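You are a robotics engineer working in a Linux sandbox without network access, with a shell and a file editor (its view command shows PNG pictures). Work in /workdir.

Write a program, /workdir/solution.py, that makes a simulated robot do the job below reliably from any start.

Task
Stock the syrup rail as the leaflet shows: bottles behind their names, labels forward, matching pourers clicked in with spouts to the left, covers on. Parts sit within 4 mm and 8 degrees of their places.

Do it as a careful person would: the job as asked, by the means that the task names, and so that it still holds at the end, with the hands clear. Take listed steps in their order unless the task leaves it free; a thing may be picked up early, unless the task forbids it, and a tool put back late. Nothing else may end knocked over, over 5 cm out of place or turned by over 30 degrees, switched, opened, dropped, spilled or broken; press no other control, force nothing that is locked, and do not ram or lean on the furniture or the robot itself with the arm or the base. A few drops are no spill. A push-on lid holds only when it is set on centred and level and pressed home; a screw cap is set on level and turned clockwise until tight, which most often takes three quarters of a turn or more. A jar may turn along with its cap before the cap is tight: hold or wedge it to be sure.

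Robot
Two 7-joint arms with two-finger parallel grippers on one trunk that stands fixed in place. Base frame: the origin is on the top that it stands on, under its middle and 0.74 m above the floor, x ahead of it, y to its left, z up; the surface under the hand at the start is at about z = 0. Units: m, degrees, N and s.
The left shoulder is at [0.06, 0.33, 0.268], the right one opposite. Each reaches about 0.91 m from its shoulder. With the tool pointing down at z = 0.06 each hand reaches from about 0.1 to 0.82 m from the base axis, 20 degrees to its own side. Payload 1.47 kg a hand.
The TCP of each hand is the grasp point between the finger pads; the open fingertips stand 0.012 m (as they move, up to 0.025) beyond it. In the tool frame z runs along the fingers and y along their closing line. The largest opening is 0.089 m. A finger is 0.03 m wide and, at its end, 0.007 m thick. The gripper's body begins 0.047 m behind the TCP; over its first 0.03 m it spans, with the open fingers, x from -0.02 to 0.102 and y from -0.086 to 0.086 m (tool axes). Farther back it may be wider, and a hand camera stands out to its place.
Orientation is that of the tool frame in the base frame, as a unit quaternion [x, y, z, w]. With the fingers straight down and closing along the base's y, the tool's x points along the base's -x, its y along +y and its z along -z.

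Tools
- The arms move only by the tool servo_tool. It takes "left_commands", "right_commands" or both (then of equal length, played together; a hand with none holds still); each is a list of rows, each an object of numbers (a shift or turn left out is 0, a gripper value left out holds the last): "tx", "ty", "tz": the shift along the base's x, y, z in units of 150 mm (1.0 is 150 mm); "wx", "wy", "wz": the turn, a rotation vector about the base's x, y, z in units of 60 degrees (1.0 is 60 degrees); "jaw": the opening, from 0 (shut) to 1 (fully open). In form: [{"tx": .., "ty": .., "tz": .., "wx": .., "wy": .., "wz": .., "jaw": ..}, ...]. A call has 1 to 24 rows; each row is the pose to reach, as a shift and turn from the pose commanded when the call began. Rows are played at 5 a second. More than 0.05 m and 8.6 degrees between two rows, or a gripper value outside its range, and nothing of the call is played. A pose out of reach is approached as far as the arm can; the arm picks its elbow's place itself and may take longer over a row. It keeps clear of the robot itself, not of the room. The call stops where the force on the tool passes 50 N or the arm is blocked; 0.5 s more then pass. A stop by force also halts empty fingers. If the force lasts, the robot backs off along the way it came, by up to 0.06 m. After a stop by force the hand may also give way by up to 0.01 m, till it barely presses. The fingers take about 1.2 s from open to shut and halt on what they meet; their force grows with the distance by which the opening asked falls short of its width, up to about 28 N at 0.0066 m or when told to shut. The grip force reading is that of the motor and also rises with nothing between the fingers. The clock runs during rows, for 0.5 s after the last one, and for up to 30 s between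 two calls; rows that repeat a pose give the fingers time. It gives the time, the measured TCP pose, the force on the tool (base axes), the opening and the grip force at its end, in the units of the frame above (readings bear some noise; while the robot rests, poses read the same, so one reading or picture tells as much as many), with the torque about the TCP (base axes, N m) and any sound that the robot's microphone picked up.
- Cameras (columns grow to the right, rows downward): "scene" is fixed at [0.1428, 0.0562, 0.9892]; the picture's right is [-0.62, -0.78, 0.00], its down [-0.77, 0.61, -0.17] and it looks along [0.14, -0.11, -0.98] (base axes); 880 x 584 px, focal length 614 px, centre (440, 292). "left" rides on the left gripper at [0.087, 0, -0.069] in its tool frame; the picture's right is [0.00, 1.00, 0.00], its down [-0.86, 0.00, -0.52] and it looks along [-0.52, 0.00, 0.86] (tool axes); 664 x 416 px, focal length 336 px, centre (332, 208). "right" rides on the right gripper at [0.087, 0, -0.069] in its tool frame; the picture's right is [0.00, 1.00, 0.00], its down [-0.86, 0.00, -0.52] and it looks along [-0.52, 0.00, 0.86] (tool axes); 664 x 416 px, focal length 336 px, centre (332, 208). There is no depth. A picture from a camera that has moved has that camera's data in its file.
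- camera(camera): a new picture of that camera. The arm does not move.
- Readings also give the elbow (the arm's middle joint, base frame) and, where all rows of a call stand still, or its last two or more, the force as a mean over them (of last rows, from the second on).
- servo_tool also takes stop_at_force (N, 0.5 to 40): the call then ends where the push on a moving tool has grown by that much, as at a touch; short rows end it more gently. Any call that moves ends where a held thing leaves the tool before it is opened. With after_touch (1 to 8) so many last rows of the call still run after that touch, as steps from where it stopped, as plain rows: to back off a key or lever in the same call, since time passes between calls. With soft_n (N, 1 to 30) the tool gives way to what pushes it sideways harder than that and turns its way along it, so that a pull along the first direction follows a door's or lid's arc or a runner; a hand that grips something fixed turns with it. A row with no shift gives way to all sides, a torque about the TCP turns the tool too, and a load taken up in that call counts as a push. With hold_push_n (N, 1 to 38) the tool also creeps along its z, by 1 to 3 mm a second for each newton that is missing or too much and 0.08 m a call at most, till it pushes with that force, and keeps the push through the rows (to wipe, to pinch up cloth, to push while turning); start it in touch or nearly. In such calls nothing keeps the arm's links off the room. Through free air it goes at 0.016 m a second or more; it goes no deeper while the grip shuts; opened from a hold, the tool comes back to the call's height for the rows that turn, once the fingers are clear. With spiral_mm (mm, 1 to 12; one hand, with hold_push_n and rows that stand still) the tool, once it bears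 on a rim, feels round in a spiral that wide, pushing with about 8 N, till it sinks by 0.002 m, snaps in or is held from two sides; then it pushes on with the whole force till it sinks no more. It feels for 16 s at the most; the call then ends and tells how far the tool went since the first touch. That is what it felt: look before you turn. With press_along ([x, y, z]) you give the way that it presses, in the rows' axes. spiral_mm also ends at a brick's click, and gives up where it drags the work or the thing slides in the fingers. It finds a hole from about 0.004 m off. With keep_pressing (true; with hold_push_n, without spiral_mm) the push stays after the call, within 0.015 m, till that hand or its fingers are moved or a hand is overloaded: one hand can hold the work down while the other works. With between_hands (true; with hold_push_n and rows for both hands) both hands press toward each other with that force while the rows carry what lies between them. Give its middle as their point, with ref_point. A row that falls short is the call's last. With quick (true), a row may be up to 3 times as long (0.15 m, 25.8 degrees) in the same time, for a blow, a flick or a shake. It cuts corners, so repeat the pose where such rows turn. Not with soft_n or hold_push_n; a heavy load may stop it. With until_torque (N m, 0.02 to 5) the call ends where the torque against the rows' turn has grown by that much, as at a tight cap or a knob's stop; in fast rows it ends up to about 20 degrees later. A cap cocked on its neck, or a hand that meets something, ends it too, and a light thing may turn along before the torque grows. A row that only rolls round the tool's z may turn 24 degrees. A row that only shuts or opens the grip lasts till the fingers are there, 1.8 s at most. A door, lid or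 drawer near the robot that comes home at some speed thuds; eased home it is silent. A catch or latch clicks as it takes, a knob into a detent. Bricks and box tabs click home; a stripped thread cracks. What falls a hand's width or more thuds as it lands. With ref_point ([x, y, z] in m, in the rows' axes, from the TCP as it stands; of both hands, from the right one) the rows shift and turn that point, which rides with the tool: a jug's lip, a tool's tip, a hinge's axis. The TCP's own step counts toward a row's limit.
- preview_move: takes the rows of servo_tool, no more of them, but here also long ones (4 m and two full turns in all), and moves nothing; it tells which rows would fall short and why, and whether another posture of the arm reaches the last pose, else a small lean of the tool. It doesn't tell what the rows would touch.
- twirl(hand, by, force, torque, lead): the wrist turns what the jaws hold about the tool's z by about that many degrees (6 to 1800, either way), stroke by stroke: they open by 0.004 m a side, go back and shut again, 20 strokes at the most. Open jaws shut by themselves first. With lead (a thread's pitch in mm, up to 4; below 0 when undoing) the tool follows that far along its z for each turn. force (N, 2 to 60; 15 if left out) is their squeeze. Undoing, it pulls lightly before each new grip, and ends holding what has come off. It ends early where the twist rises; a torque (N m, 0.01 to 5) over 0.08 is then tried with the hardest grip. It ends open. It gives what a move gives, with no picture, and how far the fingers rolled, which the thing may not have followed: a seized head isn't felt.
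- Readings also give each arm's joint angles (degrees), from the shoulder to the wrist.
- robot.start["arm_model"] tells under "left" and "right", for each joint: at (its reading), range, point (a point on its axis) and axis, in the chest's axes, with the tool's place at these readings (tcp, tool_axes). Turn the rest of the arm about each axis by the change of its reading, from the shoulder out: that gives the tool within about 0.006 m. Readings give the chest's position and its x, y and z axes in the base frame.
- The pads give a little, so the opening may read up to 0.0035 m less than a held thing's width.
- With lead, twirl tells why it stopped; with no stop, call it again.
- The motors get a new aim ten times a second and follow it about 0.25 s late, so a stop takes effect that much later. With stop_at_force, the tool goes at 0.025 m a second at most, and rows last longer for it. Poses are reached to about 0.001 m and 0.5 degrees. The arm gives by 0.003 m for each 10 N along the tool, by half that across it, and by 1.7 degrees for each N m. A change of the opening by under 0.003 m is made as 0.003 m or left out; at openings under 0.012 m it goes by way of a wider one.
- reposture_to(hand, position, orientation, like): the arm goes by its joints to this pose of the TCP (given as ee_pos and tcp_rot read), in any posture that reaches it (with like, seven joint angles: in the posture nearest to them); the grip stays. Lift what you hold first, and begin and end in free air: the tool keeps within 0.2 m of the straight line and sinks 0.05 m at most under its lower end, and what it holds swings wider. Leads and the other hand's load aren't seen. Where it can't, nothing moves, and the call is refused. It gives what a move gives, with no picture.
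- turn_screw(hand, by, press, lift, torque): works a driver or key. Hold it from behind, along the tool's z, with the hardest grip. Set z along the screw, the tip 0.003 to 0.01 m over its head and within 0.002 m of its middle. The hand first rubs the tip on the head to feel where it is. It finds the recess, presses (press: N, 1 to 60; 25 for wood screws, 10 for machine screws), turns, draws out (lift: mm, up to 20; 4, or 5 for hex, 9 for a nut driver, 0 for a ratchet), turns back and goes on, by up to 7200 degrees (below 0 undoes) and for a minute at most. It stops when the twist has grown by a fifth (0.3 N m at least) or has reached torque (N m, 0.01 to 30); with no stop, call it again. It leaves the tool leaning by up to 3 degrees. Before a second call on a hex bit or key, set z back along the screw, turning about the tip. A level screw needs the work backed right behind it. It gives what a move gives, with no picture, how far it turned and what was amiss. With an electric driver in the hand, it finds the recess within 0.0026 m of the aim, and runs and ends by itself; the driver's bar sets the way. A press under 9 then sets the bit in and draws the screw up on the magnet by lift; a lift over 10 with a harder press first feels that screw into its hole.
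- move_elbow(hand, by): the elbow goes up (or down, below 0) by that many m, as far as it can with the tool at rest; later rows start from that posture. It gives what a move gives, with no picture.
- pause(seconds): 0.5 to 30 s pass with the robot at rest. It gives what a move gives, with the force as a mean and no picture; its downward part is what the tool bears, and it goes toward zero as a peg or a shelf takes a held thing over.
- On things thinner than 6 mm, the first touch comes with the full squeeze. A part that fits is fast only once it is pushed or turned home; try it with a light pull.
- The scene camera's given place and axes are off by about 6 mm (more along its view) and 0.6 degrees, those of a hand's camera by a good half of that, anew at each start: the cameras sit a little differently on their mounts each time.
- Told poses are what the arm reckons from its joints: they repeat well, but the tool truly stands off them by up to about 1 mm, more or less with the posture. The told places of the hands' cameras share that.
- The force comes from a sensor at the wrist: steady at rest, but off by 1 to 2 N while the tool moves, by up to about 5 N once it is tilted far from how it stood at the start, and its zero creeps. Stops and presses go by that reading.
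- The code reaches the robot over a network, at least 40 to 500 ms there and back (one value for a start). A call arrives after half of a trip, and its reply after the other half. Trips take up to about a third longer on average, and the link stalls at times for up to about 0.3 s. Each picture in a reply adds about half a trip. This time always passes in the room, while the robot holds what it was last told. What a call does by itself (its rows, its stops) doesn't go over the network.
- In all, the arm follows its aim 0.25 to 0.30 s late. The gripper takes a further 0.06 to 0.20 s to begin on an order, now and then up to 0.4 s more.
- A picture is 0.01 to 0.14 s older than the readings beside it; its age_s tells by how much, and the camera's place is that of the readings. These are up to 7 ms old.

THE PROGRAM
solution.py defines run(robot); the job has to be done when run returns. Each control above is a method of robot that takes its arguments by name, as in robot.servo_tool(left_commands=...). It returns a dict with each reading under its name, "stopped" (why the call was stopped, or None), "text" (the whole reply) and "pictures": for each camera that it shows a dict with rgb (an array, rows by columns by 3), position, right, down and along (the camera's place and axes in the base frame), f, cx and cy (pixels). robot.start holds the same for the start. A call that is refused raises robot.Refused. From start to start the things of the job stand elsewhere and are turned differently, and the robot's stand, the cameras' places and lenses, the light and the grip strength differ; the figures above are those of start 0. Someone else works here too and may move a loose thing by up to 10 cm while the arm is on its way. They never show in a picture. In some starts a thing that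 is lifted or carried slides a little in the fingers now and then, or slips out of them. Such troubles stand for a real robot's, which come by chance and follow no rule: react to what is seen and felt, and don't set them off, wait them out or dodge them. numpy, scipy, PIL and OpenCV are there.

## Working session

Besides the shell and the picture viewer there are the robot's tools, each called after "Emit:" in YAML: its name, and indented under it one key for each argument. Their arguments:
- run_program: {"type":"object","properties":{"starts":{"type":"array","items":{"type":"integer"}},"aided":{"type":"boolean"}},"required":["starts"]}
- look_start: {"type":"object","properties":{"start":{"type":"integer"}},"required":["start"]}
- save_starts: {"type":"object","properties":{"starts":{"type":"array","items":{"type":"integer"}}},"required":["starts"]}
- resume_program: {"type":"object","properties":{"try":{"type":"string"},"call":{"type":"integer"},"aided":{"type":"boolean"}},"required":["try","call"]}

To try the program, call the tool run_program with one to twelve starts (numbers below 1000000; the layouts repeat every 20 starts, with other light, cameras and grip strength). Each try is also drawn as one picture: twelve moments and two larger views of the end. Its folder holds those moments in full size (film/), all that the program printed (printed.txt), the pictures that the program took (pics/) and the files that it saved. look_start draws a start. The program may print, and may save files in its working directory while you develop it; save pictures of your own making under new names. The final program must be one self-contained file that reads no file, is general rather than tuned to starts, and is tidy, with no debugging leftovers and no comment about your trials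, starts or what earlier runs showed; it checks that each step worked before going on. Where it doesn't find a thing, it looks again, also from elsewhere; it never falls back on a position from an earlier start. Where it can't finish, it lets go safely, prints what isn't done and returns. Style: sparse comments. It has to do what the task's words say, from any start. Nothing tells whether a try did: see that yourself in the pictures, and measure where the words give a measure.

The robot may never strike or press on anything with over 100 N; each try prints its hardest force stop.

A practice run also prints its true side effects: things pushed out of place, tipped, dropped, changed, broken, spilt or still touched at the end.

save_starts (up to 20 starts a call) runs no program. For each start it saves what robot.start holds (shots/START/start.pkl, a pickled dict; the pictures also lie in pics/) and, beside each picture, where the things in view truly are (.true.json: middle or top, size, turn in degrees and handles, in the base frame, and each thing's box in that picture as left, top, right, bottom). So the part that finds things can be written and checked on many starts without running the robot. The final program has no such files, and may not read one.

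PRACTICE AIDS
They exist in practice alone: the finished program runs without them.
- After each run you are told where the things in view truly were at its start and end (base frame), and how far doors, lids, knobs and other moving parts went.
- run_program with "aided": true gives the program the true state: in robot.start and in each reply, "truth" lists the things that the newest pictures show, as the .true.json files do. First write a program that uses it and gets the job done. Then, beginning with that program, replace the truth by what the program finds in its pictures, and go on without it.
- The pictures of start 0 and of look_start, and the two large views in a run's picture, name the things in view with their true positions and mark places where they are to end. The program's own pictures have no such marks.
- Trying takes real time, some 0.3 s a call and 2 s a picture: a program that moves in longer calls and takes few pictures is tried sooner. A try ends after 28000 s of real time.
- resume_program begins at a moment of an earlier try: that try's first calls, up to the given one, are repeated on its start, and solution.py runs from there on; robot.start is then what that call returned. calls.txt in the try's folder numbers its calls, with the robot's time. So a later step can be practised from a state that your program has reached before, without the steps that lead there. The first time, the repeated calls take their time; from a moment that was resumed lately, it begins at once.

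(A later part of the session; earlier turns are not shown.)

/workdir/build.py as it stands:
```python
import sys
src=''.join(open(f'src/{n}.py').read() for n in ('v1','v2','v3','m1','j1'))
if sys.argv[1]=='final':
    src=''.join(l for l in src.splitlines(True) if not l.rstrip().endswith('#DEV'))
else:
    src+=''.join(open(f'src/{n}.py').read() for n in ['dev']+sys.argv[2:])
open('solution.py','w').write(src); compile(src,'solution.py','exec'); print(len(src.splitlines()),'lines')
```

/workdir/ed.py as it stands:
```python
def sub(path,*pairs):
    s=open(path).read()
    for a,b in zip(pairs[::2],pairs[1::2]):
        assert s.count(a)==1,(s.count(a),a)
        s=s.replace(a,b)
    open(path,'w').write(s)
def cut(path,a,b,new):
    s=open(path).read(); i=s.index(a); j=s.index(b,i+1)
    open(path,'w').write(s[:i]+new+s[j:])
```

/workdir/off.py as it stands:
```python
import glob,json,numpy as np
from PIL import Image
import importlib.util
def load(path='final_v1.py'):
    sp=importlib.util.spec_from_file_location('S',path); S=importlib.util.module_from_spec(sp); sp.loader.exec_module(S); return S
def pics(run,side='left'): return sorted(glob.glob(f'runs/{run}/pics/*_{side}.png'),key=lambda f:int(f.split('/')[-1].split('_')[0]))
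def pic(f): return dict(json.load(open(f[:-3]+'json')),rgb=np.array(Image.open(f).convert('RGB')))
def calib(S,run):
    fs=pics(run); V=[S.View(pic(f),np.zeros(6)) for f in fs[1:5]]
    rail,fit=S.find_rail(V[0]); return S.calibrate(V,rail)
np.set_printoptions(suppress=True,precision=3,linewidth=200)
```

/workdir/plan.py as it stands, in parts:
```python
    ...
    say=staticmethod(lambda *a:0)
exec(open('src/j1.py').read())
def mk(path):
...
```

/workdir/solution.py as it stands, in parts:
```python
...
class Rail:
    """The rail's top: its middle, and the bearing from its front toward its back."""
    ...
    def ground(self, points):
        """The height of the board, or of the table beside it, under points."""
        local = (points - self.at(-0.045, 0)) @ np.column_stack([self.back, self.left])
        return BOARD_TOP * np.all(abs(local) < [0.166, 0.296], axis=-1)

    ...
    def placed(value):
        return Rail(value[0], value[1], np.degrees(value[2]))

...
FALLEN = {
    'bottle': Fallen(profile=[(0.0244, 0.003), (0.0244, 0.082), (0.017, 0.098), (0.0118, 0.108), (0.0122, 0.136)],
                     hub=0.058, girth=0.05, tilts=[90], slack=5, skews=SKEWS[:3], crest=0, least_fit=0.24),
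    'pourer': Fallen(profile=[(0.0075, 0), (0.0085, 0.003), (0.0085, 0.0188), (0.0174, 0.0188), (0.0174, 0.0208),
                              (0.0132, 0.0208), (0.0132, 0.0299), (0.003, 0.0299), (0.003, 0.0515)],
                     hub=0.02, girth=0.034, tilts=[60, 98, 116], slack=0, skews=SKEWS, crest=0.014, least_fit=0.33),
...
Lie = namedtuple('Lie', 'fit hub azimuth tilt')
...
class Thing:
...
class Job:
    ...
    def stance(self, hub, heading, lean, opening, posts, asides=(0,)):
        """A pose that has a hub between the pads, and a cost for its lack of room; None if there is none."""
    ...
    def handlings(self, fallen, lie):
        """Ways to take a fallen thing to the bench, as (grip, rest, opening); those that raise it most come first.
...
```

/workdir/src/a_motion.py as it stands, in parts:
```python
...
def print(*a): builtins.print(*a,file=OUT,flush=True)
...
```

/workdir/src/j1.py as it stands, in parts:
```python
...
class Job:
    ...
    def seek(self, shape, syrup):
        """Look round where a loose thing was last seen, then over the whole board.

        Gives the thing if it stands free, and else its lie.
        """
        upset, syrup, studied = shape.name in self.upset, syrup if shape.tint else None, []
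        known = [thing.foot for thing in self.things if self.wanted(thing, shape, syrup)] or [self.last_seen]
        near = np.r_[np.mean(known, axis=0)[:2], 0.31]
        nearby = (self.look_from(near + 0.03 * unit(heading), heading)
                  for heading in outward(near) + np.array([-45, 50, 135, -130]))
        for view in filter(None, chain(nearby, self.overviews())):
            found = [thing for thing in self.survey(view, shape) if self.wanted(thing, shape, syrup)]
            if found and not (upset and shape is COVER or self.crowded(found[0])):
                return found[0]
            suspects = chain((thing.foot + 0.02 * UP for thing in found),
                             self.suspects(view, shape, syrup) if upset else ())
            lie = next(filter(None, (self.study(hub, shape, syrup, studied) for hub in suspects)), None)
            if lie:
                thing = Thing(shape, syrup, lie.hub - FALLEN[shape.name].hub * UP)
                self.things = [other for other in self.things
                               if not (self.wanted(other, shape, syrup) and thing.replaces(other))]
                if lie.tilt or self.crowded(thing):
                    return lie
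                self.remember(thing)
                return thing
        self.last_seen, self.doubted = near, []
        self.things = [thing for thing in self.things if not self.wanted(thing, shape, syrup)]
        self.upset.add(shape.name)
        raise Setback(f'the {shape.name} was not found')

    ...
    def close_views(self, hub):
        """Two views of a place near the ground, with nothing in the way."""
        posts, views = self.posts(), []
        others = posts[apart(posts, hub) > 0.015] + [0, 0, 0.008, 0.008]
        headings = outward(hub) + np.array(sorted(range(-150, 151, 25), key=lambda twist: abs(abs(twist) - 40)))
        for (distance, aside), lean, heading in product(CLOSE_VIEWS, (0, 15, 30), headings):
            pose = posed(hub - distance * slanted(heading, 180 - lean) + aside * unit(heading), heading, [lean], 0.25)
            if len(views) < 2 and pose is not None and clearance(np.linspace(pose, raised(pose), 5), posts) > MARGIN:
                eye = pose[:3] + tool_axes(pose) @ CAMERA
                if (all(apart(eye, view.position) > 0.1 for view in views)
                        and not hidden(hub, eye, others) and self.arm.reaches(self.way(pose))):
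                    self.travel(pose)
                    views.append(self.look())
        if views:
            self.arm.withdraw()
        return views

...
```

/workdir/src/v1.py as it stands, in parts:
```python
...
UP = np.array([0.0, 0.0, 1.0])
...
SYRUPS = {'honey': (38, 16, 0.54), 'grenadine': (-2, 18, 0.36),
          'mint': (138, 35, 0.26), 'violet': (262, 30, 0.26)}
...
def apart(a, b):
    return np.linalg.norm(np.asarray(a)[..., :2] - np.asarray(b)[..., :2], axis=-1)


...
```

Emit:
run_program:
  starts: [2100,2102,2104,2107,2109,2113,2115,2118]
  aided: true

```text
start 2100: the program ran to its end; ended at 1291 s after 965 calls; force stops 0; side effects: none; picture: runs/054_start2100/film.png
truly, at the start (base frame, m): small honey bottle middle [0.253, -0.097, 0.08], turned -50.0 degrees; dust cover middle [0.31, -0.315, 0.039], turned -90.0 degrees; small grenadine bottle middle [0.261, -0.18, 0.08], turned -115.0 degrees; dust cover middle [0.322, -0.251, 0.039], turned -90.0 degrees; small mint bottle middle [0.261, 0.07, 0.08], turned -75.0 degrees; dust cover middle [0.369, -0.332, 0.039], turned -142.0 degrees; small violet bottle middle [0.251, -0.013, 0.08], turned -140.0 degrees; dust cover middle [0.392, -0.251, 0.039], turned -90.0 degrees; yellow pourer middle [0.374, 0.18, 0.051], turned -20.0 degrees; red pourer middle [0.316, 0.18, 0.051], turned 110.0 degrees; green pourer middle [0.432, 0.18, 0.051], turned -150.0 degrees; purple pourer middle [0.258, 0.18, 0.051], turned 40.0 degrees; pourer block middle [0.345, 0.18, 0.023], turned -90.0 degrees; syrup rail middle [0.4, -0.055, 0.037], turned -90.0 degrees; black prep board middle [0.355, -0.055, 0.006], turned -90.0 degrees; syrup leaflet middle [0.625, -0.055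, 0.133], turned -90.0 degrees
truly, at the end (base frame, m): small honey bottle middle [0.401, 0.051, 0.088], turned -91.0 degrees; dust cover middle [0.4, 0.051, 0.186], turned -61.0 degrees; small grenadine bottle middle [0.4, -0.021, 0.088], turned -90.0 degrees; dust cover middle [0.4, -0.021, 0.186], turned -73.0 degrees; small mint bottle middle [0.401, -0.09, 0.088], turned -93.0 degrees; dust cover middle [0.401, -0.09, 0.186], turned 39.0 degrees; small violet bottle middle [0.401, -0.161, 0.088], turned -90.0 degrees; dust cover middle [0.401, -0.161, 0.186], turned 0.0 degrees; yellow pourer middle [0.401, 0.051, 0.173], turned -92.0 degrees; red pourer middle [0.4, -0.021, 0.173], turned -91.0 degrees; green pourer middle [0.401, -0.09, 0.173], turned -92.0 degrees; purple pourer middle [0.401, -0.161, 0.173], turned -95.0 degrees; pourer block middle [0.345, 0.18, 0.023], turned -90.0 degrees

start 2102: the program ran to its end; ended at 1847 s after 1156 calls; force stops 0; side effects: none; picture: runs/054_start2102/film.png
truly, at the start (base frame, m): small honey bottle middle [0.217, -0.158, 0.08], turned -123.0 degrees; dust cover middle [0.259, -0.381, 0.039], turned -52.0 degrees; small grenadine bottle middle [0.224, -0.234, 0.08], turned -99.0 degrees; dust cover middle [0.272, -0.301, 0.039], turned -90.0 degrees; small mint bottle middle [0.231, 0.023, 0.08], turned 43.0 degrees; dust cover middle [0.322, -0.382, 0.039], turned -57.0 degrees; small violet bottle middle [0.201, -0.063, 0.08], turned -140.0 degrees; dust cover middle [0.342, -0.301, 0.039], turned -90.0 degrees; yellow pourer middle [0.324, 0.13, 0.051], turned -20.0 degrees; red pourer middle [0.266, 0.13, 0.051], turned 110.0 degrees; green pourer middle [0.382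, 0.13, 0.051], turned -150.0 degrees; purple pourer middle [0.208, 0.13, 0.051], turned 40.0 degrees; syrup leaflet middle [0.575, -0.105, 0.133], turned -90.0 degrees; syrup rail middle [0.35, -0.105, 0.037], turned -90.0 degrees; pourer block middle [0.295, 0.13, 0.023], turned -90.0 degrees; black prep board middle [0.305, -0.105, 0.006], turned -90.0 degrees
truly, at the end (base frame, m): small honey bottle middle [0.35, 0.0, 0.088], turned -91.0 degrees; dust cover middle [0.349, -0.209, 0.186], turned -176.0 degrees; small grenadine bottle middle [0.351, -0.07, 0.088], turned -91.0 degrees; dust cover middle [0.35, 0.0, 0.186], turned -67.0 degrees; small mint bottle middle [0.351, -0.139, 0.088], turned -91.0 degrees; dust cover middle [0.35, -0.07, 0.186], turned -57.0 degrees; small violet bottle middle [0.35, -0.21, 0.088], turned -89.0 degrees; dust cover middle [0.351, -0.14, 0.186], turned -84.0 degrees; yellow pourer middle [0.35, 0.0, 0.173], turned -89.0 degrees; red pourer middle [0.351, -0.07, 0.173], turned -91.0 degrees; green pourer middle [0.351, -0.139, 0.173], turned -89.0 degrees; purple pourer middle [0.35, -0.21, 0.173], turned -90.0 degrees; pourer block middle [0.295, 0.13, 0.023], turned -90.0 degrees

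start 2104: the program ran to its end; ended at 1609 s after 1056 calls; force stops 0; side effects: none; picture: runs/054_start2104/film.png
truly, at the start (base frame, m): small honey bottle middle [0.253, -0.147, 0.08], turned -50.0 degrees; dust cover middle [0.31, -0.365, 0.039], turned -90.0 degrees; small grenadine bottle middle [0.261, -0.23, 0.08], turned -115.0 degrees; dust cover middle [0.322, -0.301, 0.039], turned -90.0 degrees; small mint bottle middle [0.261, 0.02, 0.08], turned -75.0 degrees; dust cover middle [0.38, -0.365, 0.039], turned -90.0 degrees; small violet bottle middle [0.251, -0.063, 0.08], turned -140.0 degrees; dust cover middle [0.392, -0.301, 0.039], turned -90.0 degrees; yellow pourer middle [0.374, 0.13, 0.051], turned -20.0 degrees; red pourer middle [0.316, 0.13, 0.051], turned 110.0 degrees; green pourer middle [0.432, 0.13, 0.051], turned -150.0 degrees; purple pourer middle [0.258, 0.13, 0.051], turned 40.0 degrees; syrup leaflet middle [0.625, -0.105, 0.133], turned -90.0 degrees; syrup rail middle [0.4, -0.105, 0.037], turned -90.0 degrees; pourer block middle [0.345, 0.13, 0.023], turned -90.0 degrees; black prep board middle [0.355, -0.105, 0.006], turned -90.0 degrees
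truly, at the end (base frame, m): small honey bottle middle [0.4, 0.0, 0.088], turned -92.0 degrees; dust cover middle [0.401, -0.07, 0.186], turned -110.0 degrees; small grenadine bottle middle [0.401, -0.07, 0.088], turned -89.0 degrees; dust cover middle [0.399, 0.0, 0.186], turned -67.0 degrees; small mint bottle middle [0.399, -0.141, 0.088], turned -90.0 degrees; dust cover middle [0.4, -0.21, 0.186], turned -115.0 degrees; small violet bottle middle [0.4, -0.21, 0.088], turned -89.0 degrees; dust cover middle [0.399, -0.141, 0.186], turned -56.0 degrees; yellow pourer middle [0.4, 0.0, 0.173], turned -87.0 degrees; red pourer middle [0.401, -0.07, 0.173], turned -89.0 degrees; green pourer middle [0.399, -0.141, 0.173], turned -90.0 degrees; purple pourer middle [0.4, -0.21, 0.173], turned -85.0 degrees; pourer block middle [0.345, 0.13, 0.023], turned -90.0 degrees

start 2107: the program ran to its end; ended at 1310 s after 933 calls; force stops 0; side effects: none; picture: runs/054_start2107/film.png
truly, at the start (base frame, m): small honey bottle middle [0.203, -0.147, 0.08], turned -50.0 degrees; dust cover middle [0.269, -0.376, 0.039], turned -31.0 degrees; small grenadine bottle middle [0.211, -0.23, 0.08], turned -115.0 degrees; dust cover middle [0.272, -0.301, 0.039], turned -90.0 degrees; small mint bottle middle [0.211, 0.02, 0.08], turned -75.0 degrees; dust cover middle [0.33, -0.365, 0.039], turned -90.0 degrees; small violet bottle middle [0.201, -0.063, 0.08], turned -140.0 degrees; dust cover middle [0.342, -0.301, 0.039], turned -90.0 degrees; yellow pourer middle [0.324, 0.13, 0.051], turned -20.0 degrees; red pourer middle [0.266, 0.13, 0.051], turned 110.0 degrees; green pourer middle [0.382, 0.13, 0.051], turned -150.0 degrees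; purple pourer middle [0.208, 0.13, 0.051], turned 40.0 degrees; syrup leaflet middle [0.575, -0.105, 0.133], turned -90.0 degrees; syrup rail middle [0.35, -0.105, 0.037], turned -90.0 degrees; pourer block middle [0.295, 0.13, 0.023], turned -90.0 degrees; black prep board middle [0.305, -0.105, 0.006], turned -90.0 degrees
truly, at the end (base frame, m): small honey bottle middle [0.35, -0.001, 0.088], turned -90.0 degrees; dust cover middle [0.349, -0.211, 0.186], turned 32.0 degrees; small grenadine bottle middle [0.35, -0.071, 0.088], turned -91.0 degrees; dust cover middle [0.35, -0.001, 0.186], turned -67.0 degrees; small mint bottle middle [0.35, -0.14, 0.088], turned -91.0 degrees; dust cover middle [0.35, -0.072, 0.186], turned -141.0 degrees; small violet bottle middle [0.35, -0.211, 0.088], turned -91.0 degrees; dust cover middle [0.35, -0.14, 0.186], turned 6.0 degrees; yellow pourer middle [0.35, -0.001, 0.173], turned -88.0 degrees; red pourer middle [0.35, -0.071, 0.173], turned -92.0 degrees; green pourer middle [0.35, -0.14, 0.173], turned -90.0 degrees; purple pourer middle [0.35, -0.211, 0.173], turned -92.0 degrees; pourer block middle [0.295, 0.13, 0.023], turned -90.0 degrees

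start 2109: the program ran to its end; ended at 1333 s after 973 calls; force stops 0; side effects: none; picture: runs/054_start2109/film.png
truly, at the start (base frame, m): small honey bottle middle [0.203, -0.147, 0.08], turned -50.0 degrees; dust cover middle [0.26, -0.365, 0.039], turned -90.0 degrees; small grenadine bottle middle [0.222, -0.233, 0.08], turned -177.0 degrees; dust cover middle [0.272, -0.301, 0.039], turned -90.0 degrees; small mint bottle middle [0.211, 0.02, 0.08], turned -75.0 degrees; dust cover middle [0.33, -0.365, 0.039], turned -90.0 degrees; small violet bottle middle [0.201, -0.063, 0.08], turned -140.0 degrees; dust cover middle [0.342, -0.301, 0.039], turned -90.0 degrees; yellow pourer middle [0.324, 0.13, 0.051], turned -20.0 degrees; red pourer middle [0.266, 0.13, 0.051], turned 110.0 degrees; green pourer middle [0.382, 0.13, 0.051], turned -150.0 degrees; purple pourer middle [0.208, 0.13, 0.051], turned 40.0 degrees; syrup leaflet middle [0.575, -0.105, 0.133], turned -90.0 degrees; syrup rail middle [0.35, -0.105, 0.037], turned -90.0 degrees; black prep board middle [0.305, -0.105, 0.006], turned -90.0 degrees; pourer block middle [0.295, 0.13, 0.023], turned -90.0 degrees
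truly, at the end (base frame, m): small honey bottle middle [0.35, 0.0, 0.088], turned -91.0 degrees; dust cover middle [0.35, -0.209, 0.186], turned 66.0 degrees; small grenadine bottle middle [0.351, -0.069, 0.088], turned -94.0 degrees; dust cover middle [0.35, 0.0, 0.186], turned -66.0 degrees; small mint bottle middle [0.349, -0.14, 0.088], turned -90.0 degrees; dust cover middle [0.349, -0.141, 0.186], turned -56.0 degrees; small violet bottle middle [0.35, -0.21, 0.088], turned -91.0 degrees; dust cover middle [0.351, -0.069, 0.186], turned -118.0 degrees; yellow pourer middle [0.35, 0.0, 0.173], turned -90.0 degrees; red pourer middle [0.351, -0.069, 0.173], turned -93.0 degrees; green pourer middle [0.349, -0.14, 0.173], turned -88.0 degrees; purple pourer middle [0.35, -0.21, 0.173], turned -88.0 degrees; pourer block middle [0.295, 0.13, 0.023], turned -90.0 degrees

start 2113: the program ran to its end; ended at 1892 s after 1099 calls; force stops 0; side effects: syrup cover3 on the floor; picture: runs/054_start2113/film.png
truly, at the start (base frame, m): small honey bottle middle [0.203, -0.147, 0.08], turned -50.0 degrees; dust cover middle [0.26, -0.365, 0.039], turned -90.0 degrees; small grenadine bottle middle [0.211, -0.23, 0.08], turned -115.0 degrees; dust cover middle [0.272, -0.301, 0.039], turned -90.0 degrees; small mint bottle middle [0.211, 0.02, 0.08], turned -75.0 degrees; dust cover middle [0.33, -0.365, 0.039], turned -90.0 degrees; small violet bottle middle [0.201, -0.063, 0.08], turned -140.0 degrees; dust cover middle [0.342, -0.301, 0.039], turned -90.0 degrees; yellow pourer middle [0.324, 0.13, 0.051], turned -20.0 degrees; red pourer middle [0.266, 0.13, 0.051], turned 110.0 degrees; green pourer middle [0.382, 0.13, 0.051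], turned -150.0 degrees; purple pourer middle [0.208, 0.13, 0.051], turned 40.0 degrees; pourer block middle [0.295, 0.13, 0.023], turned -90.0 degrees; syrup rail middle [0.35, -0.105, 0.037], turned -90.0 degrees; black prep board middle [0.305, -0.105, 0.006], turned -90.0 degrees; syrup leaflet middle [0.575, -0.105, 0.133], turned -90.0 degrees
truly, at the end (base frame, m): small honey bottle middle [0.349, -0.001, 0.088], turned -90.0 degrees; dust cover middle [0.349, -0.071, 0.186], turned -70.0 degrees; small grenadine bottle middle [0.349, -0.071, 0.088], turned -89.0 degrees; dust cover middle [0.349, 0.0, 0.186], turned -64.0 degrees; small mint bottle middle [0.35, -0.14, 0.088], turned -91.0 degrees; small violet bottle middle [0.351, -0.209, 0.088], turned -91.0 degrees; yellow pourer middle [0.349, -0.001, 0.173], turned -86.0 degrees; red pourer middle [0.349, -0.071, 0.173], turned -87.0 degrees; green pourer middle [0.35, -0.14, 0.173], turned -91.0 degrees; purple pourer middle [0.351, -0.209, 0.173], turned -89.0 degrees; pourer block middle [0.295, 0.13, 0.023], turned -90.0 degrees

start 2115: the program ran to its end; ended at 1404 s after 969 calls; force stops 0; side effects: none; picture: runs/054_start2115/film.png
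truly, at the start (base frame, m): small honey bottle middle [0.203, -0.147, 0.08], turned -50.0 degrees; dust cover middle [0.26, -0.365, 0.039], turned -90.0 degrees; small grenadine bottle middle [0.211, -0.23, 0.08], turned -115.0 degrees; dust cover middle [0.272, -0.301, 0.039], turned -90.0 degrees; small mint bottle middle [0.211, 0.02, 0.08], turned -75.0 degrees; dust cover middle [0.33, -0.365, 0.039], turned -90.0 degrees; small violet bottle middle [0.201, -0.063, 0.08], turned -140.0 degrees; dust cover middle [0.342, -0.301, 0.039], turned -90.0 degrees; yellow pourer middle [0.324, 0.13, 0.051], turned -20.0 degrees; red pourer middle [0.266, 0.13, 0.051], turned 110.0 degrees; green pourer middle [0.382, 0.13, 0.051], turned -150.0 degrees; purple pourer middle [0.208, 0.13, 0.051], turned 40.0 degrees; syrup leaflet middle [0.575, -0.105, 0.133], turned -90.0 degrees; syrup rail middle [0.35, -0.105, 0.037], turned -90.0 degrees; black prep board middle [0.305, -0.105, 0.006], turned -90.0 degrees; pourer block middle [0.295, 0.13, 0.023], turned -90.0 degrees
truly, at the end (base frame, m): small honey bottle middle [0.349, -0.001, 0.088], turned -90.0 degrees; dust cover middle [0.35, -0.211, 0.186], turned 33.0 degrees; small grenadine bottle middle [0.349, -0.071, 0.088], turned -91.0 degrees; dust cover middle [0.349, -0.071, 0.186], turned -70.0 degrees; small mint bottle middle [0.35, -0.141, 0.088], turned -92.0 degrees; dust cover middle [0.35, -0.141, 0.186], turned -48.0 degrees; small violet bottle middle [0.35, -0.21, 0.088], turned -90.0 degrees; dust cover middle [0.349, -0.001, 0.186], turned -49.0 degrees; yellow pourer middle [0.349, -0.001, 0.173], turned -89.0 degrees; red pourer middle [0.349, -0.071, 0.173], turned -91.0 degrees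; green pourer middle [0.35, -0.141, 0.173], turned -88.0 degrees; purple pourer middle [0.35, -0.21, 0.173], turned -93.0 degrees; pourer block middle [0.295, 0.13, 0.023], turned -90.0 degrees

start 2118: the program ran to its end; ended at 2269 s after 1349 calls; force stops 0; side effects: none; picture: runs/054_start2118/film.png
truly, at the start (base frame, m): small honey bottle middle [0.203, -0.147, 0.08], turned -50.0 degrees; dust cover middle [0.26, -0.365, 0.039], turned -90.0 degrees; small grenadine bottle middle [0.211, -0.23, 0.08], turned -115.0 degrees; dust cover middle [0.272, -0.301, 0.039], turned -90.0 degrees; small mint bottle middle [0.211, 0.02, 0.08], turned -75.0 degrees; dust cover middle [0.33, -0.365, 0.039], turned -90.0 degrees; small violet bottle middle [0.201, -0.063, 0.08], turned -140.0 degrees; dust cover middle [0.342, -0.301, 0.039], turned -90.0 degrees; yellow pourer middle [0.324, 0.13, 0.051], turned -20.0 degrees; red pourer middle [0.266, 0.13, 0.051], turned 110.0 degrees; green pourer middle [0.382, 0.13, 0.051], turned -150.0 degrees; purple pourer middle [0.208, 0.13, 0.051], turned 40.0 degrees; syrup leaflet middle [0.575, -0.105, 0.133], turned -90.0 degrees; syrup rail middle [0.35, -0.105, 0.037], turned -90.0 degrees; pourer block middle [0.295, 0.13, 0.023], turned -90.0 degrees; black prep board middle [0.305, -0.105, 0.006], turned -90.0 degrees
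truly, at the end (base frame, m): small honey bottle middle [0.35, 0.0, 0.088], turned -90.0 degrees; dust cover middle [0.349, -0.071, 0.186], turned -70.0 degrees; small grenadine bottle middle [0.35, -0.07, 0.088], turned -91.0 degrees; dust cover middle [0.35, 0.0, 0.186], turned -67.0 degrees; small mint bottle middle [0.35, -0.141, 0.088], turned -90.0 degrees; dust cover middle [0.074, -0.007, 0.017], turned -14.0 degrees; small violet bottle middle [0.35, -0.211, 0.088], turned -91.0 degrees; dust cover middle [0.35, -0.141, 0.186], turned 127.0 degrees; yellow pourer middle [0.35, 0.0, 0.173], turned -88.0 degrees; red pourer middle [0.35, -0.07, 0.173], turned -89.0 degrees; green pourer middle [0.35, -0.141, 0.173], turned -90.0 degrees; purple pourer middle [0.35, -0.211, 0.173], turned -91.0 degrees; pourer block middle [0.295, 0.13, 0.023], turned -90.0 degrees
```

```bash
cd /workdir && for d in runs/054_*; do echo "$d: $(grep -c DROPPED $d/log.txt) drops, $(grep -c SETBACK $d/log.txt) setbacks, $(grep -c 'lie #' $d/log.txt) studies, $(grep -c '  right' $d/log.txt) rights; $(grep ELBOW $d/log.txt)"; grep -h "      !\|elbow \|j7" $d/log.txt | cut -c1-200 | head -4; done; grep -n "DROPPED\|SHOT\|SETBACK\|FAILED\|lie #\|views" runs/054_start2118/log.txt | tail -42 | cut -c1-190
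```

```text
runs/054_start2100: 3 drops, 1 setbacks, 15 studies, 7 rights; ELBOW [-0.154  0.065  0.384] [0.248 0.52  0.566]
      j7 [43.3, -13.6, -9.7, 102.4, -2.2, 91.2, -26.3]
      ! 476 servo_tool ['heard: thud']
      j7 [45.7, -19.3, 2.9, 107.7, 1.0, 91.7, -1.6]
      j7 [45.8, -19.4, 2.8, 107.8, 1.1, 91.6, -1.5]
runs/054_start2102: 4 drops, 7 setbacks, 20 studies, 11 rights; ELBOW [-0.168  0.067  0.297] [0.356 0.518 0.566]
      j7 [-14.4, -17.7, 37.1, 102.1, 10.7, 92.3, -38.4]
      j7 [46.1, -19.3, 2.5, 107.7, 1.0, 91.7, -1.7]
      ! 487 servo_tool ['heard: thud']
      j7 [45.8, -19.3, 2.6, 107.7, 1.1, 91.6, -1.8]
runs/054_start2104: 4 drops, 0 setbacks, 21 studies, 8 rights; ELBOW [-0.12   0.054  0.364] [0.275 0.477 0.566]
      j7 [10.9, -14.3, 17.3, 102.4, 4.2, 91.2, -32.1]
      ! 468 servo_tool ['heard: thud']
      j7 [46.1, -19.3, 2.6, 107.7, 1.0, 91.8, -1.5]
      j7 [46.3, -19.6, 2.5, 108.1, 0.7, 91.2, -1.4]
runs/054_start2107: 4 drops, 0 setbacks, 15 studies, 6 rights; ELBOW [-0.103  0.054  0.3  ] [0.356 0.518 0.566]
      j7 [10.5, -14.2, 17.6, 102.3, 4.4, 91.3, -32.1]
      ! 464 servo_tool ['heard: thud']
      j7 [45.6, -19.1, 2.9, 107.4, 1.0, 91.9, -1.6]
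      j7 [45.7, -19.7, 2.9, 108.1, 1.0, 91.3, -1.6]
runs/054_start2109: 3 drops, 3 setbacks, 13 studies, 5 rights; ELBOW [-0.194  0.072  0.377] [0.337 0.487 0.566]
      j7 [17.3, -13.8, 11.9, 102.4, 2.9, 91.2, -31.1]
      ! 77 servo_tool ['stopped in row 1 (left hand): the held thing left the tool; the commanded pose is now the measured one']
      j7 [45.8, -19.6, 2.6, 108.0, 1.1, 91.4, -1.5]
      j7 [46.1, -19.4, 2.7, 107.8, 0.7, 91.5, -1.5]
runs/054_start2113: 3 drops, 10 setbacks, 19 studies, 15 rights; ELBOW [-0.196  0.074  0.383] [0.261 0.432 0.566]
      j7 [23.0, -13.4, 7.2, 102.2, 1.7, 91.3, -29.8]
      ! 161 servo_tool ['stopped in row 6 (left hand): the held thing left the tool; the commanded pose is now the measured one']
      j7 [45.7, -19.6, 2.8, 108.0, 1.0, 91.3, -1.5]
      j7 [45.9, -19.5, 2.6, 107.9, 1.0, 91.5, -1.5]
runs/054_start2115: 4 drops, 4 setbacks, 16 studies, 7 rights; ELBOW [-0.194  0.068  0.309] [0.355 0.518 0.566]
      j7 [6.6, -14.6, 20.8, 102.4, 5.2, 91.4, -33.0]
      ! 258 servo_tool ['heard: thud', 'stopped in row 5 (left hand): the held thing left the tool; the commanded pose is now the measured one']
      j7 [45.8, -19.4, 2.9, 107.7, 0.8, 91.6, -1.6]
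      j7 [45.3, -19.5, 3.1, 107.9, 1.2, 91.4, -1.6]
runs/054_start2118: 2 drops, 10 setbacks, 41 studies, 2 rights; ELBOW [-0.155  0.074  0.352] [0.241 0.512 0.566]
      j7 [-2.9, -15.8, 28.4, 102.4, 7.4, 91.7, -35.1]
      j7 [45.7, -19.3, 2.8, 107.6, 1.1, 91.7, -1.7]
      j7 [45.8, -19.3, 2.7, 107.7, 0.9, 91.7, -1.5]
      ! 553 servo_tool ['heard: thud']
493:SETBACK the cover was not found width 0.0455 [  0.3     0.05    0.39  -49.902  -0.256   0.007]
497:    views 0 [ 0.076 -0.006  0.023]
499:    lie #224 c1049 fit 0.26 [0.215 0.334 0.039] az 174 tilt 91 true 0 err [-134.567  333.695 -146.729]
501:    lie #226 c1060 fit 0.23 [0.446 0.217 0.042] az 0 tilt 91 true 0 err [  96.048  217.052 -144.395]
506:    views 0 [ 0.278 -0.529  0.023]
507:    views 1 [ 0.185 -0.447  0.023]
511:    lie #232 c1087 fit 0.31 [0.437 0.142 0.038] az 179 tilt 91 true 0 err [  86.886  142.429 -147.95 ]
514:    views 0 [0.138 0.298 0.023]
520:    lie #237 c1104 fit 0.37 [0.164 0.138 0.03 ] az 89 tilt 91 true 91 err [ 89.592 145.067  13.354]
521:SETBACK the cover was not found width 0.0455 [  0.299   0.05    0.39  -50.055  -0.104  -0.048]
525:    views 0 [ 0.076 -0.006  0.023]
527:    lie #242 c1119 fit 0.28 [0.215 0.335 0.04 ] az 177 tilt 91 true 0 err [-134.552  335.22  -145.609]
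529:    lie #244 c1130 fit 0.28 [0.446 0.204 0.012] az -2 tilt 91 true 0 err [  96.167  204.16  -174.15 ]
534:    views 0 [ 0.276 -0.533  0.023]
538:    lie #249 c1149 fit 0.33 [0.437 0.143 0.038] az 180 tilt 91 true 0 err [  86.998  143.01  -148.432]
541:    views 0 [0.138 0.299 0.023]
542:    views 0 [0.147 0.28  0.023]
546:    lie #253 c1163 fit 0.23 [0.168 0.248 0.031] az -2 tilt 100.09688780465125 true 91 err [ 93.717 255.267  13.509]
550:    lie #256 c1174 fit 0.27 [0.167 0.13  0.029] az -91 tilt 91 true 91 err [ 93.407 136.673  11.731]
551:SETBACK the cover was not found width 0.0455 [  0.3     0.05    0.39  -50.055  -0.048   0.104]
555:    views 0 [ 0.076 -0.006  0.023]
557:    lie #261 c1189 fit 0.28 [0.219 0.334 0.04 ] az -4 tilt 91 true 0 err [-131.445  334.013 -145.529]
559:    lie #263 c1199 fit 0.23 [0.48  0.24  0.019] az 179 tilt 91 true 0 err [ 129.553  240.101 -167.134]
564:    views 0 [ 0.279 -0.529  0.023]
566:    views 1 [ 0.185 -0.448  0.023]
570:    lie #269 c1228 fit 0.22 [ 0.11  -0.214  0.021] az -174 tilt 91 true 91 err [  36.045 -206.891    4.117]
572:    lie #271 c1238 fit 0.26 [ 0.123 -0.149  0.011] az -90 tilt 91 true 91 err [  49.362 -142.462   -6.123]
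575:    views 0 [0.144 0.287 0.023]
581:    lie #276 c1255 fit 0.40 [0.164 0.133 0.032] az 88 tilt 79.4068842850086 true 91 err [ 89.729 140.083  14.903]
582:SETBACK the cover was not found width 0.0455 [  0.3     0.05    0.39  -49.902  -0.      0.   ]
586:    views 0 [ 0.076 -0.006  0.023]
588:    lie #281 c1270 fit 0.29 [0.215 0.32  0.035] az 176 tilt 91 true 0 err [-135.103  319.759 -150.794]
590:    lie #283 c1280 fit 0.32 [0.44  0.202 0.011] az -178 tilt 91 true 0 err [  89.951  201.71  -175.364]
595:    views 0 [ 0.276 -0.536  0.023]
599:    lie #288 c1299 fit 0.22 [ 0.112 -0.19   0.031] az 179 tilt 91 true 91 err [  37.728 -182.783   13.809]
601:    lie #290 c1309 fit 0.30 [0.437 0.144 0.038] az 179 tilt 91 true 0 err [  87.056  143.754 -147.53 ]
604:    views 0 [0.141 0.295 0.023]
608:    lie #294 c1323 fit 0.28 [0.187 0.248 0.025] az 177 tilt 91 true 91 err [113.455 254.78    7.95 ]
610:    lie #296 c1331 fit 0.31 [0.2   0.318 0.032] az 179 tilt 91 true 91 err [125.664 324.648  15.301]
614:    lie #299 c1342 fit 0.23 [0.169 0.13  0.032] az 87 tilt 91 true 91 err [ 95.054 137.191  15.487]
615:SETBACK the cover was not found width 0.0455 [  0.3     0.05    0.39  -50.055   0.104   0.048]
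617:FAILED the cover was not found
```

```bash
cd /workdir && grep -n "DROPPED\|SHOT\|SETBACK\|FAILED\|lie #\|views" runs/054_start2113/log.txt | tail -30 | cut -c1-190
```

```text
287:    SHOT 610 [([0.26, -0.365, 0.039], -90.0, 0), ([0.349, 0.0, 0.186], -64.0, 0), ([0.155, -0.137, 0.029], 148.0, 92), ([0.257, -0.031, 0.029], -137.0, 91)]
290:    lie #120 c621 fit 0.79 [ 0.26  -0.364  0.038] az 0 tilt 0 true 0 err [ 0.586  0.267 -0.901]
313:    lie #129 c665 fit 0.64 [ 0.257 -0.031  0.029] az -47 tilt 91 true 91 err [ 0.601 -0.125  0.058]
321:    lie #132 c693 fit 0.46 [ 0.21  -0.062  0.03 ] az -95 tilt 91 true 91 err [0.031 0.263 1.858]
331:    lie #135 c721 fit 0.87 [ 0.21  -0.065  0.04 ] az 0 tilt 0 true 0 err [0.768 0.452 0.986]
338:DROPPED cover 0.15 10 call 740
341:    SHOT 744 [([0.349, -0.071, 0.186], -70.0, 0), ([0.349, 0.0, 0.186], -64.0, 0), ([0.155, -0.137, 0.029], 148.0, 92), ([0.232, -0.045, 0.028], -174.0, 91)]
348:    lie #143 c758 fit 0.46 [ 0.155 -0.136  0.029] az -121 tilt 91 true 92 err [ 1.06   0.371 -0.093]
352:SETBACK the arm fell short width 0.0464 [  0.208  -0.066   0.15  -80.346   0.276   0.383]
357:    lie #148 c789 fit 0.61 [ 0.243 -0.042  0.029] az -83 tilt 91 true 91 err [0.342 0.412 0.01 ]
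359:SETBACK the fingers met something on the way down width 0.0524 [  0.244  -0.045   0.057 -83.095 -30.152  -0.239]
364:    lie #153 c812 fit 0.61 [ 0.206 -0.064  0.03 ] az -80 tilt 91 true 91 err [ 0.691 -0.273  1.327]
366:SETBACK the fingers met something on the way down width 0.0524 [  0.206  -0.067   0.057 -79.835 -29.788   0.017]
371:    lie #158 c835 fit 0.57 [ 0.206 -0.064  0.03 ] az -80 tilt 91 true 91 err [ 0.698 -0.233  1.351]
373:SETBACK the fingers met something on the way down width 0.0635 [   0.206   -0.064    0.052 -109.951    0.103    0.347]
378:    lie #163 c858 fit 0.59 [ 0.206 -0.064  0.031] az -80 tilt 91 true 91 err [ 0.699 -0.41   1.718]
380:SETBACK the fingers met something on the way down width 0.0627 [  0.205  -0.064   0.05  -49.798  -0.048   0.104]
385:    lie #168 c881 fit 0.65 [ 0.25  -0.041  0.029] az -82 tilt 91 true 91 err [ 0.594 -0.608  0.853]
387:SETBACK the fingers met something on the way down width 0.0627 [   0.25    -0.042    0.054 -111.591   -9.928    0.089]
392:    lie #173 c904 fit 0.61 [ 0.207 -0.064  0.03 ] az -79 tilt 91 true 91 err [ 0.525 -0.334  2.319]
400:    lie #176 c932 fit 0.53 [ 0.209 -0.065  0.03 ] az -81 tilt 91 true 91 err [-0.051 -0.205  1.948]
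408:    lie #179 c960 fit 0.58 [ 0.21  -0.065  0.03 ] az -81 tilt 91 true 91 err [ 0.571 -0.602  1.821]
416:    lie #182 c988 fit 0.58 [ 0.209 -0.065  0.03 ] az -80 tilt 91 true 91 err [ 0.667 -0.499  1.958]
424:    lie #185 c1016 fit 0.67 [ 0.25  -0.041  0.029] az -82 tilt 91 true 91 err [ 0.491 -0.398  0.115]
428:SETBACK the arm fell short width 0.046 [   0.213   -0.067    0.15  -184.813   -0.372    0.673]
433:    lie #190 c1047 fit 0.48 [ 0.208 -0.062  0.03 ] az 95 tilt 91 true 91 err [0.066 2.78  1.64 ]
440:    views 0 [0.144 0.311 0.023]
442:    lie #193 c1076 fit 0.59 [ 0.207 -0.063  0.029] az 102 tilt 91 true 91 err [0.651 0.069 1.222]
448:SETBACK stopped in row 6 (left hand): the held thing left the tool; the commanded pose is now the measured one width 0.046 [   0.209   -0.064    0.15  -137.802   -0.024    0.255]
450:FAILED stopped in row 6 (left hand): the held thing left the tool; the commanded pose is now the measured one
```

```bash
cd /workdir && ls runs/054_start2118/pics | tail -8 | tr '\n' ' '; python3 - <<'E'
import glob,json
from PIL import Image
from off import *
S=load('cand_v2.py')
fs=pics('054_start2118'); sc=pics('054_start2118','scene')
p=np.array([.074,-.007,.017]); T=[]
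for f in fs[-60:]:
    j=pic(f); ax=np.column_stack([j['right'],j['down'],j['along']]); l=(p-j['position'])@ax
    u=np.array([j['cx'],j['cy']])+j['f']*l[:2]/l[2]
    if l[2]>0 and 30<u[0]<630 and 30<u[1]<390 and all(np.linalg.norm(np.array(j['position'])-q)>.03 for q,_ in T): T.append((np.array(j['position']),f))
im=Image.new('RGB',(664*2,416*2))
im.paste(Image.open(sc[-1]).convert('RGB').resize((627,416)),(0,0))
for k,(q,f) in enumerate(T[:3]): im.paste(Image.open(f).convert('RGB'),(664*((k+1)%2),416*((k+1)//2))); print(q)
im.save('v/s.png')
E
```

```text
987_left.json 987_left.png 990_left.json 990_left.png 993_left.json 993_left.png 999_left.json 999_left.png [0.196 0.143 0.257]
[ 0.162 -0.167  0.391]
[ 0.319 -0.099  0.391]
```

View /workdir/v/s.png

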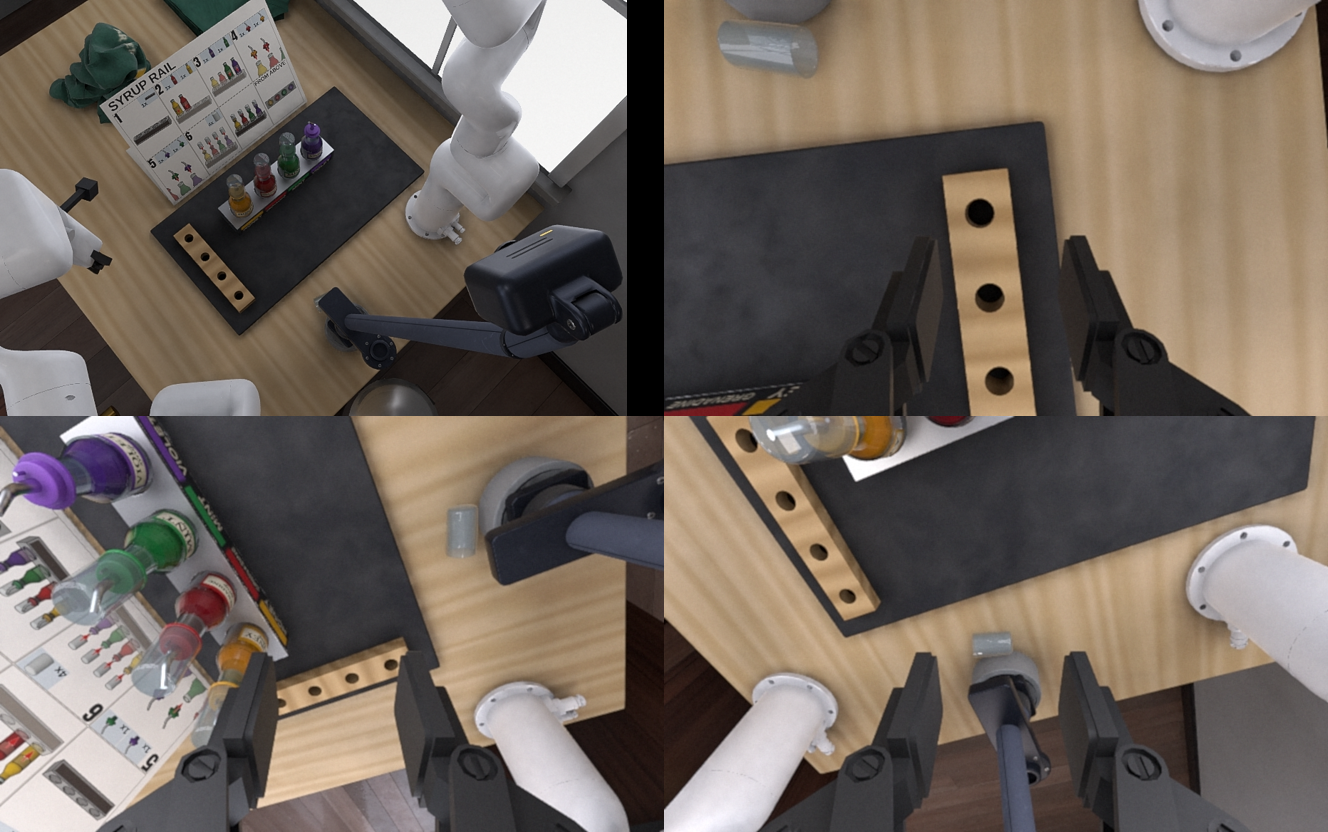

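```bash
cd /workdir && cat > t4.py <<'E'
import pickle,sys
from off import *
import os
os.system('python3 build.py final >/dev/null; cp solution.py cand_v2.py; cp final_v1.py solution.py')
S=load('cand_v2.py')
D=pickle.load(open('runs/054_start2118/state_cover_violet.pkl','rb')); SH=dict(bottle=S.BOTTLE,pourer=S.POURER,cover=S.COVER)
job=S.Job.__new__(S.Job); job.rail=S.Rail(*D['rail']); job.block=D['block']; job.blocked=[]; job.held=None
job.placed={k:S.Thing(SH[a],b,c) for k,(a,b,c) in D['placed'].items()}; job.things=list(job.placed.values())
F=S.FALLEN['cover']
for az in (76,-104):
    lie=S.Lie(.6,np.array([.074,-.007,.017]),az,91)
    H=job.handlings(F,lie); print(az,len(H)); 
    for h in H[:3]: print(h)
# map of where a lying cover can be handled
for x in np.arange(0.02,.5,.04):
    s=''
    for y in np.arange(.34,-.46,-.04):
        hub=np.array([x,y,0.]); hub[2]=job.rail.ground(hub)+.017
        n=0
        for az in (0,45,90,135):
            posts=np.vstack([job.posts(),*job.block]); ok=False
            for skew,side,lean in S.product(F.skews,(1,-1),range(-30,66,10)):
                op=F.girth+.018+.022*abs(np.sin(np.radians(skew)))
                if job.stance(hub,az+skew+90*(1-side),lean,op,posts,(0,-.006,.006) if skew else (0,)): ok=True;break
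            n+=ok
        s+=str(n)
    print(f'{x:.2f}',s)
E
time python3 t4.py
```

```text
76 5
(array([  0.083,  -0.009,   0.022, -14.   , -30.   ,   0.   ]), array([   0.207,   -0.067,    0.034, -144.783,  -30.   ,    0.   ]), np.float64(0.07400000000000001))
(array([  0.083,  -0.007,   0.022,   1.   , -30.   ,   0.   ]), array([   0.207,   -0.067,    0.034, -154.783,  -30.   ,    0.   ]), np.float64(0.0732503681783595))
(array([  0.083,  -0.009,   0.022, -14.   , -30.   ,   0.   ]), array([   0.208,   -0.068,    0.034, -119.783,  -30.   ,    0.   ]), np.float64(0.07400000000000001))
-104 2
(array([  0.083,  -0.009,   0.022, -14.   , -30.   ,   0.   ]), array([  0.211,  -0.063,   0.034,  60.217, -30.   ,   0.   ]), np.float64(0.07400000000000001))
(array([  0.083,  -0.007,   0.022,   1.   , -30.   ,   0.   ]), array([  0.211,  -0.063,   0.034,  75.217, -30.   ,   0.   ]), np.float64(0.0732503681783595))
0.02 00000440002444430000
0.06 00000443004444300000
0.10 00000444444444430000
0.14 00000444444444444000
0.18 00004444444444444442
0.22 00444034444444444444
0.26 44444024444444444444
0.30 44444104444444444444
0.34 44444104000000004444
0.38 44444444200000004444
0.42 44444444100000344440
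0.46 44424443000000033330
real	1m16.017s
user	1m16.115s
sys	0m0.065s
```

```bash
cd /workdir && cat > e.py <<'E'
from ed import *
j='src/j1.py'
sub(j,'''        others = posts[apart(posts, hub) > 0.015] + [0, 0, 0.008, 0.008]
''','''        others = posts[apart(posts, hub) > 0.015] + [0, 0, 0.008, 0.008]
        others[:, 2] = np.minimum(others[:, 2], apart(others, hub) - 0.003)
''','''            suspects = chain((thing.foot + 0.02 * UP for thing in found),
                             self.suspects(view, shape, syrup) if upset else ())
''','''            standing = [thing.foot + 0.02 * UP for thing in found]
            lying = self.suspects(view, shape, syrup) if upset else ()
            missing = sum(thing.shape is shape for thing in self.things) < len(SYRUPS)
            suspects = chain(lying, standing) if missing else chain(standing, lying)
''')
E
python3 e.py; grep -n "^== cover\|DROPPED\|SETBACK" runs/054_start2118/log.txt | head -12 | cut -c1-140; sed -n 345,353p runs/054_start2113/log.txt | cut -c1-200; sed -n 424,429p runs/054_start2113/log.txt | cut -c1-200; sed -n 442,449p runs/054_start2113/log.txt | cut -c1-200; grep -h SETBACK runs/054_start21{00,02,09,15}/log.txt | cut -c1-150
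```

```text
159:SETBACK the pourer slipped out of the fingers width 0.0092 [  0.382   0.13    0.275 -73.699   0.      0.   ]
221:SETBACK the pourer slipped out of the fingers width 0.007 [  0.23   -0.212   0.275 -72.56    0.      0.   ]
257:== cover honey 740.2 call 530
265:DROPPED cover 0.16 10 call 554
269:== cover honey 779.9 call 558
289:== cover grenadine 839.6 call 600
299:DROPPED cover 0.15 10 call 630
303:== cover grenadine 886.8 call 634
322:== cover mint 946.2 call 674
338:== cover mint 1009.5 call 708
369:== cover violet 1117.3 call 777
392:== cover violet 1207.6 call 820
  survey []
  fallen? [(0.78, array([ 0.155, -0.134])), (0.78, array([ 0.155, -0.134])), (0.56, array([0.106, 0.138])), (0.55, array([ 0.11 , -0.035])), (0.49, array([0.116, 0.043])), (0.49, array([0.171, 0.145])
      j7 [46.1, -19.4, 2.4, 107.7, 1.0, 91.6, -1.7]
    lie #143 c758 fit 0.46 [ 0.155 -0.136  0.029] az -121 tilt 91 true 92 err [ 1.06   0.371 -0.093]
  right [   0.155   -0.136    0.035 -121.216    0.       0.   ] [  0.209  -0.064   0.035 -80.149   0.      0.   ] 0.052 1 3
    gripped 0.0315 [ 0.155 -0.136  0.034]
    rested 0.0315 [ 0.208 -0.066  0.055]
SETBACK the arm fell short width 0.0464 [  0.208  -0.066   0.15  -80.346   0.276   0.383]
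      j7 [45.5, -19.4, 3.1, 107.7, 1.1, 91.5, -1.7]
    lie #185 c1016 fit 0.67 [ 0.25  -0.041  0.029] az -82 tilt 91 true 91 err [ 0.491 -0.398  0.115]
  right [   0.25    -0.041    0.035 -187.038    0.       0.   ] [   0.209   -0.064    0.035 -185.149    0.       0.   ] 0.073 1 3
    gripped 0.0581 [ 0.249 -0.041  0.035]
    rested 0.0547 [ 0.213 -0.067  0.058]
SETBACK the arm fell short width 0.046 [   0.213   -0.067    0.15  -184.813   -0.372    0.673]
      j7 [44.8, -19.6, 3.5, 108.0, 1.3, 91.4, -1.7]
    lie #193 c1076 fit 0.59 [ 0.207 -0.063  0.029] az 102 tilt 91 true 91 err [0.651 0.069 1.222]
  right [ 0.207 -0.063  0.035 -3.232  0.     0.   ] [   0.209   -0.064    0.035 -185.149    0.       0.   ] 0.073 1 3
    gripped 0.0578 [ 0.208 -0.063  0.037]
      ! 1085 servo_tool ['heard: thud, thud']
      ! 1087 servo_tool ['heard: thud', 'stopped in row 6 (left hand): the held thing left the tool; the commanded pose is now the measured one']
    rested 0.0 [ 0.209 -0.064  0.028]
SETBACK stopped in row 6 (left hand): the held thing left the tool; the commanded pose is now the measured one width 0.046 [   0.209   -0.064    0.15  -137.802   -0.024    0.255]
      j7 [45.5, -19.4, 3.0, 107.8, 1.1, 91.5, -1.6]
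SETBACK the arm fell short width 0.0464 [  0.263  -0.09    0.15  -79.625  60.221   0.551]
SETBACK the pourer slipped out of the fingers width 0.0077 [  0.229   0.085   0.134 -55.415   0.      0.   ]
SETBACK the arm fell short width 0.0464 [   0.208   -0.067    0.15  -184.399  -15.53    -0.021]
SETBACK the arm fell short width 0.0464 [   0.208   -0.067    0.15  -184.752  -15.414   -0.065]
SETBACK the arm fell short width 0.0461 [   0.208   -0.067    0.15  -184.836  -15.082    0.17 ]
SETBACK the arm fell short width 0.0464 [   0.208   -0.067    0.15  -184.884  -15.182   -0.188]
SETBACK the arm fell short width 0.0464 [   0.207   -0.066    0.15  -184.729  -15.063    0.068]
SETBACK the arm fell short width 0.0456 [   0.203   -0.07     0.15  -184.771  -15.863   -0.202]
SETBACK stopped in row 1 (left hand): the held thing left the tool; the commanded pose is now the measured one width 0.0 [   0.223   -0.233    0.165 -
SETBACK the pourer slipped out of the fingers width 0.008 [  0.349  -0.001   0.207 -77.66   -0.161   0.017]
SETBACK stopped in row 5 (left hand): the held thing left the tool; the commanded pose is now the measured one width 0.0464 [  0.209  -0.063   0.15  -
SETBACK stopped in row 5 (left hand): the held thing left the tool; the commanded pose is now the measured one width 0.0 [   0.229   -0.071    0.205 -
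SETBACK the fingers met something on the way down width 0.0524 [  0.247  -0.136   0.046 -36.376  10.342  -0.227]
SETBACK the fingers met something on the way down width 0.0631 [  0.246  -0.137   0.053 -67.317  -0.032  -0.159]
SETBACK the fingers met something on the way down width 0.0636 [   0.247   -0.137    0.048 -186.994   -0.264    0.558]
```

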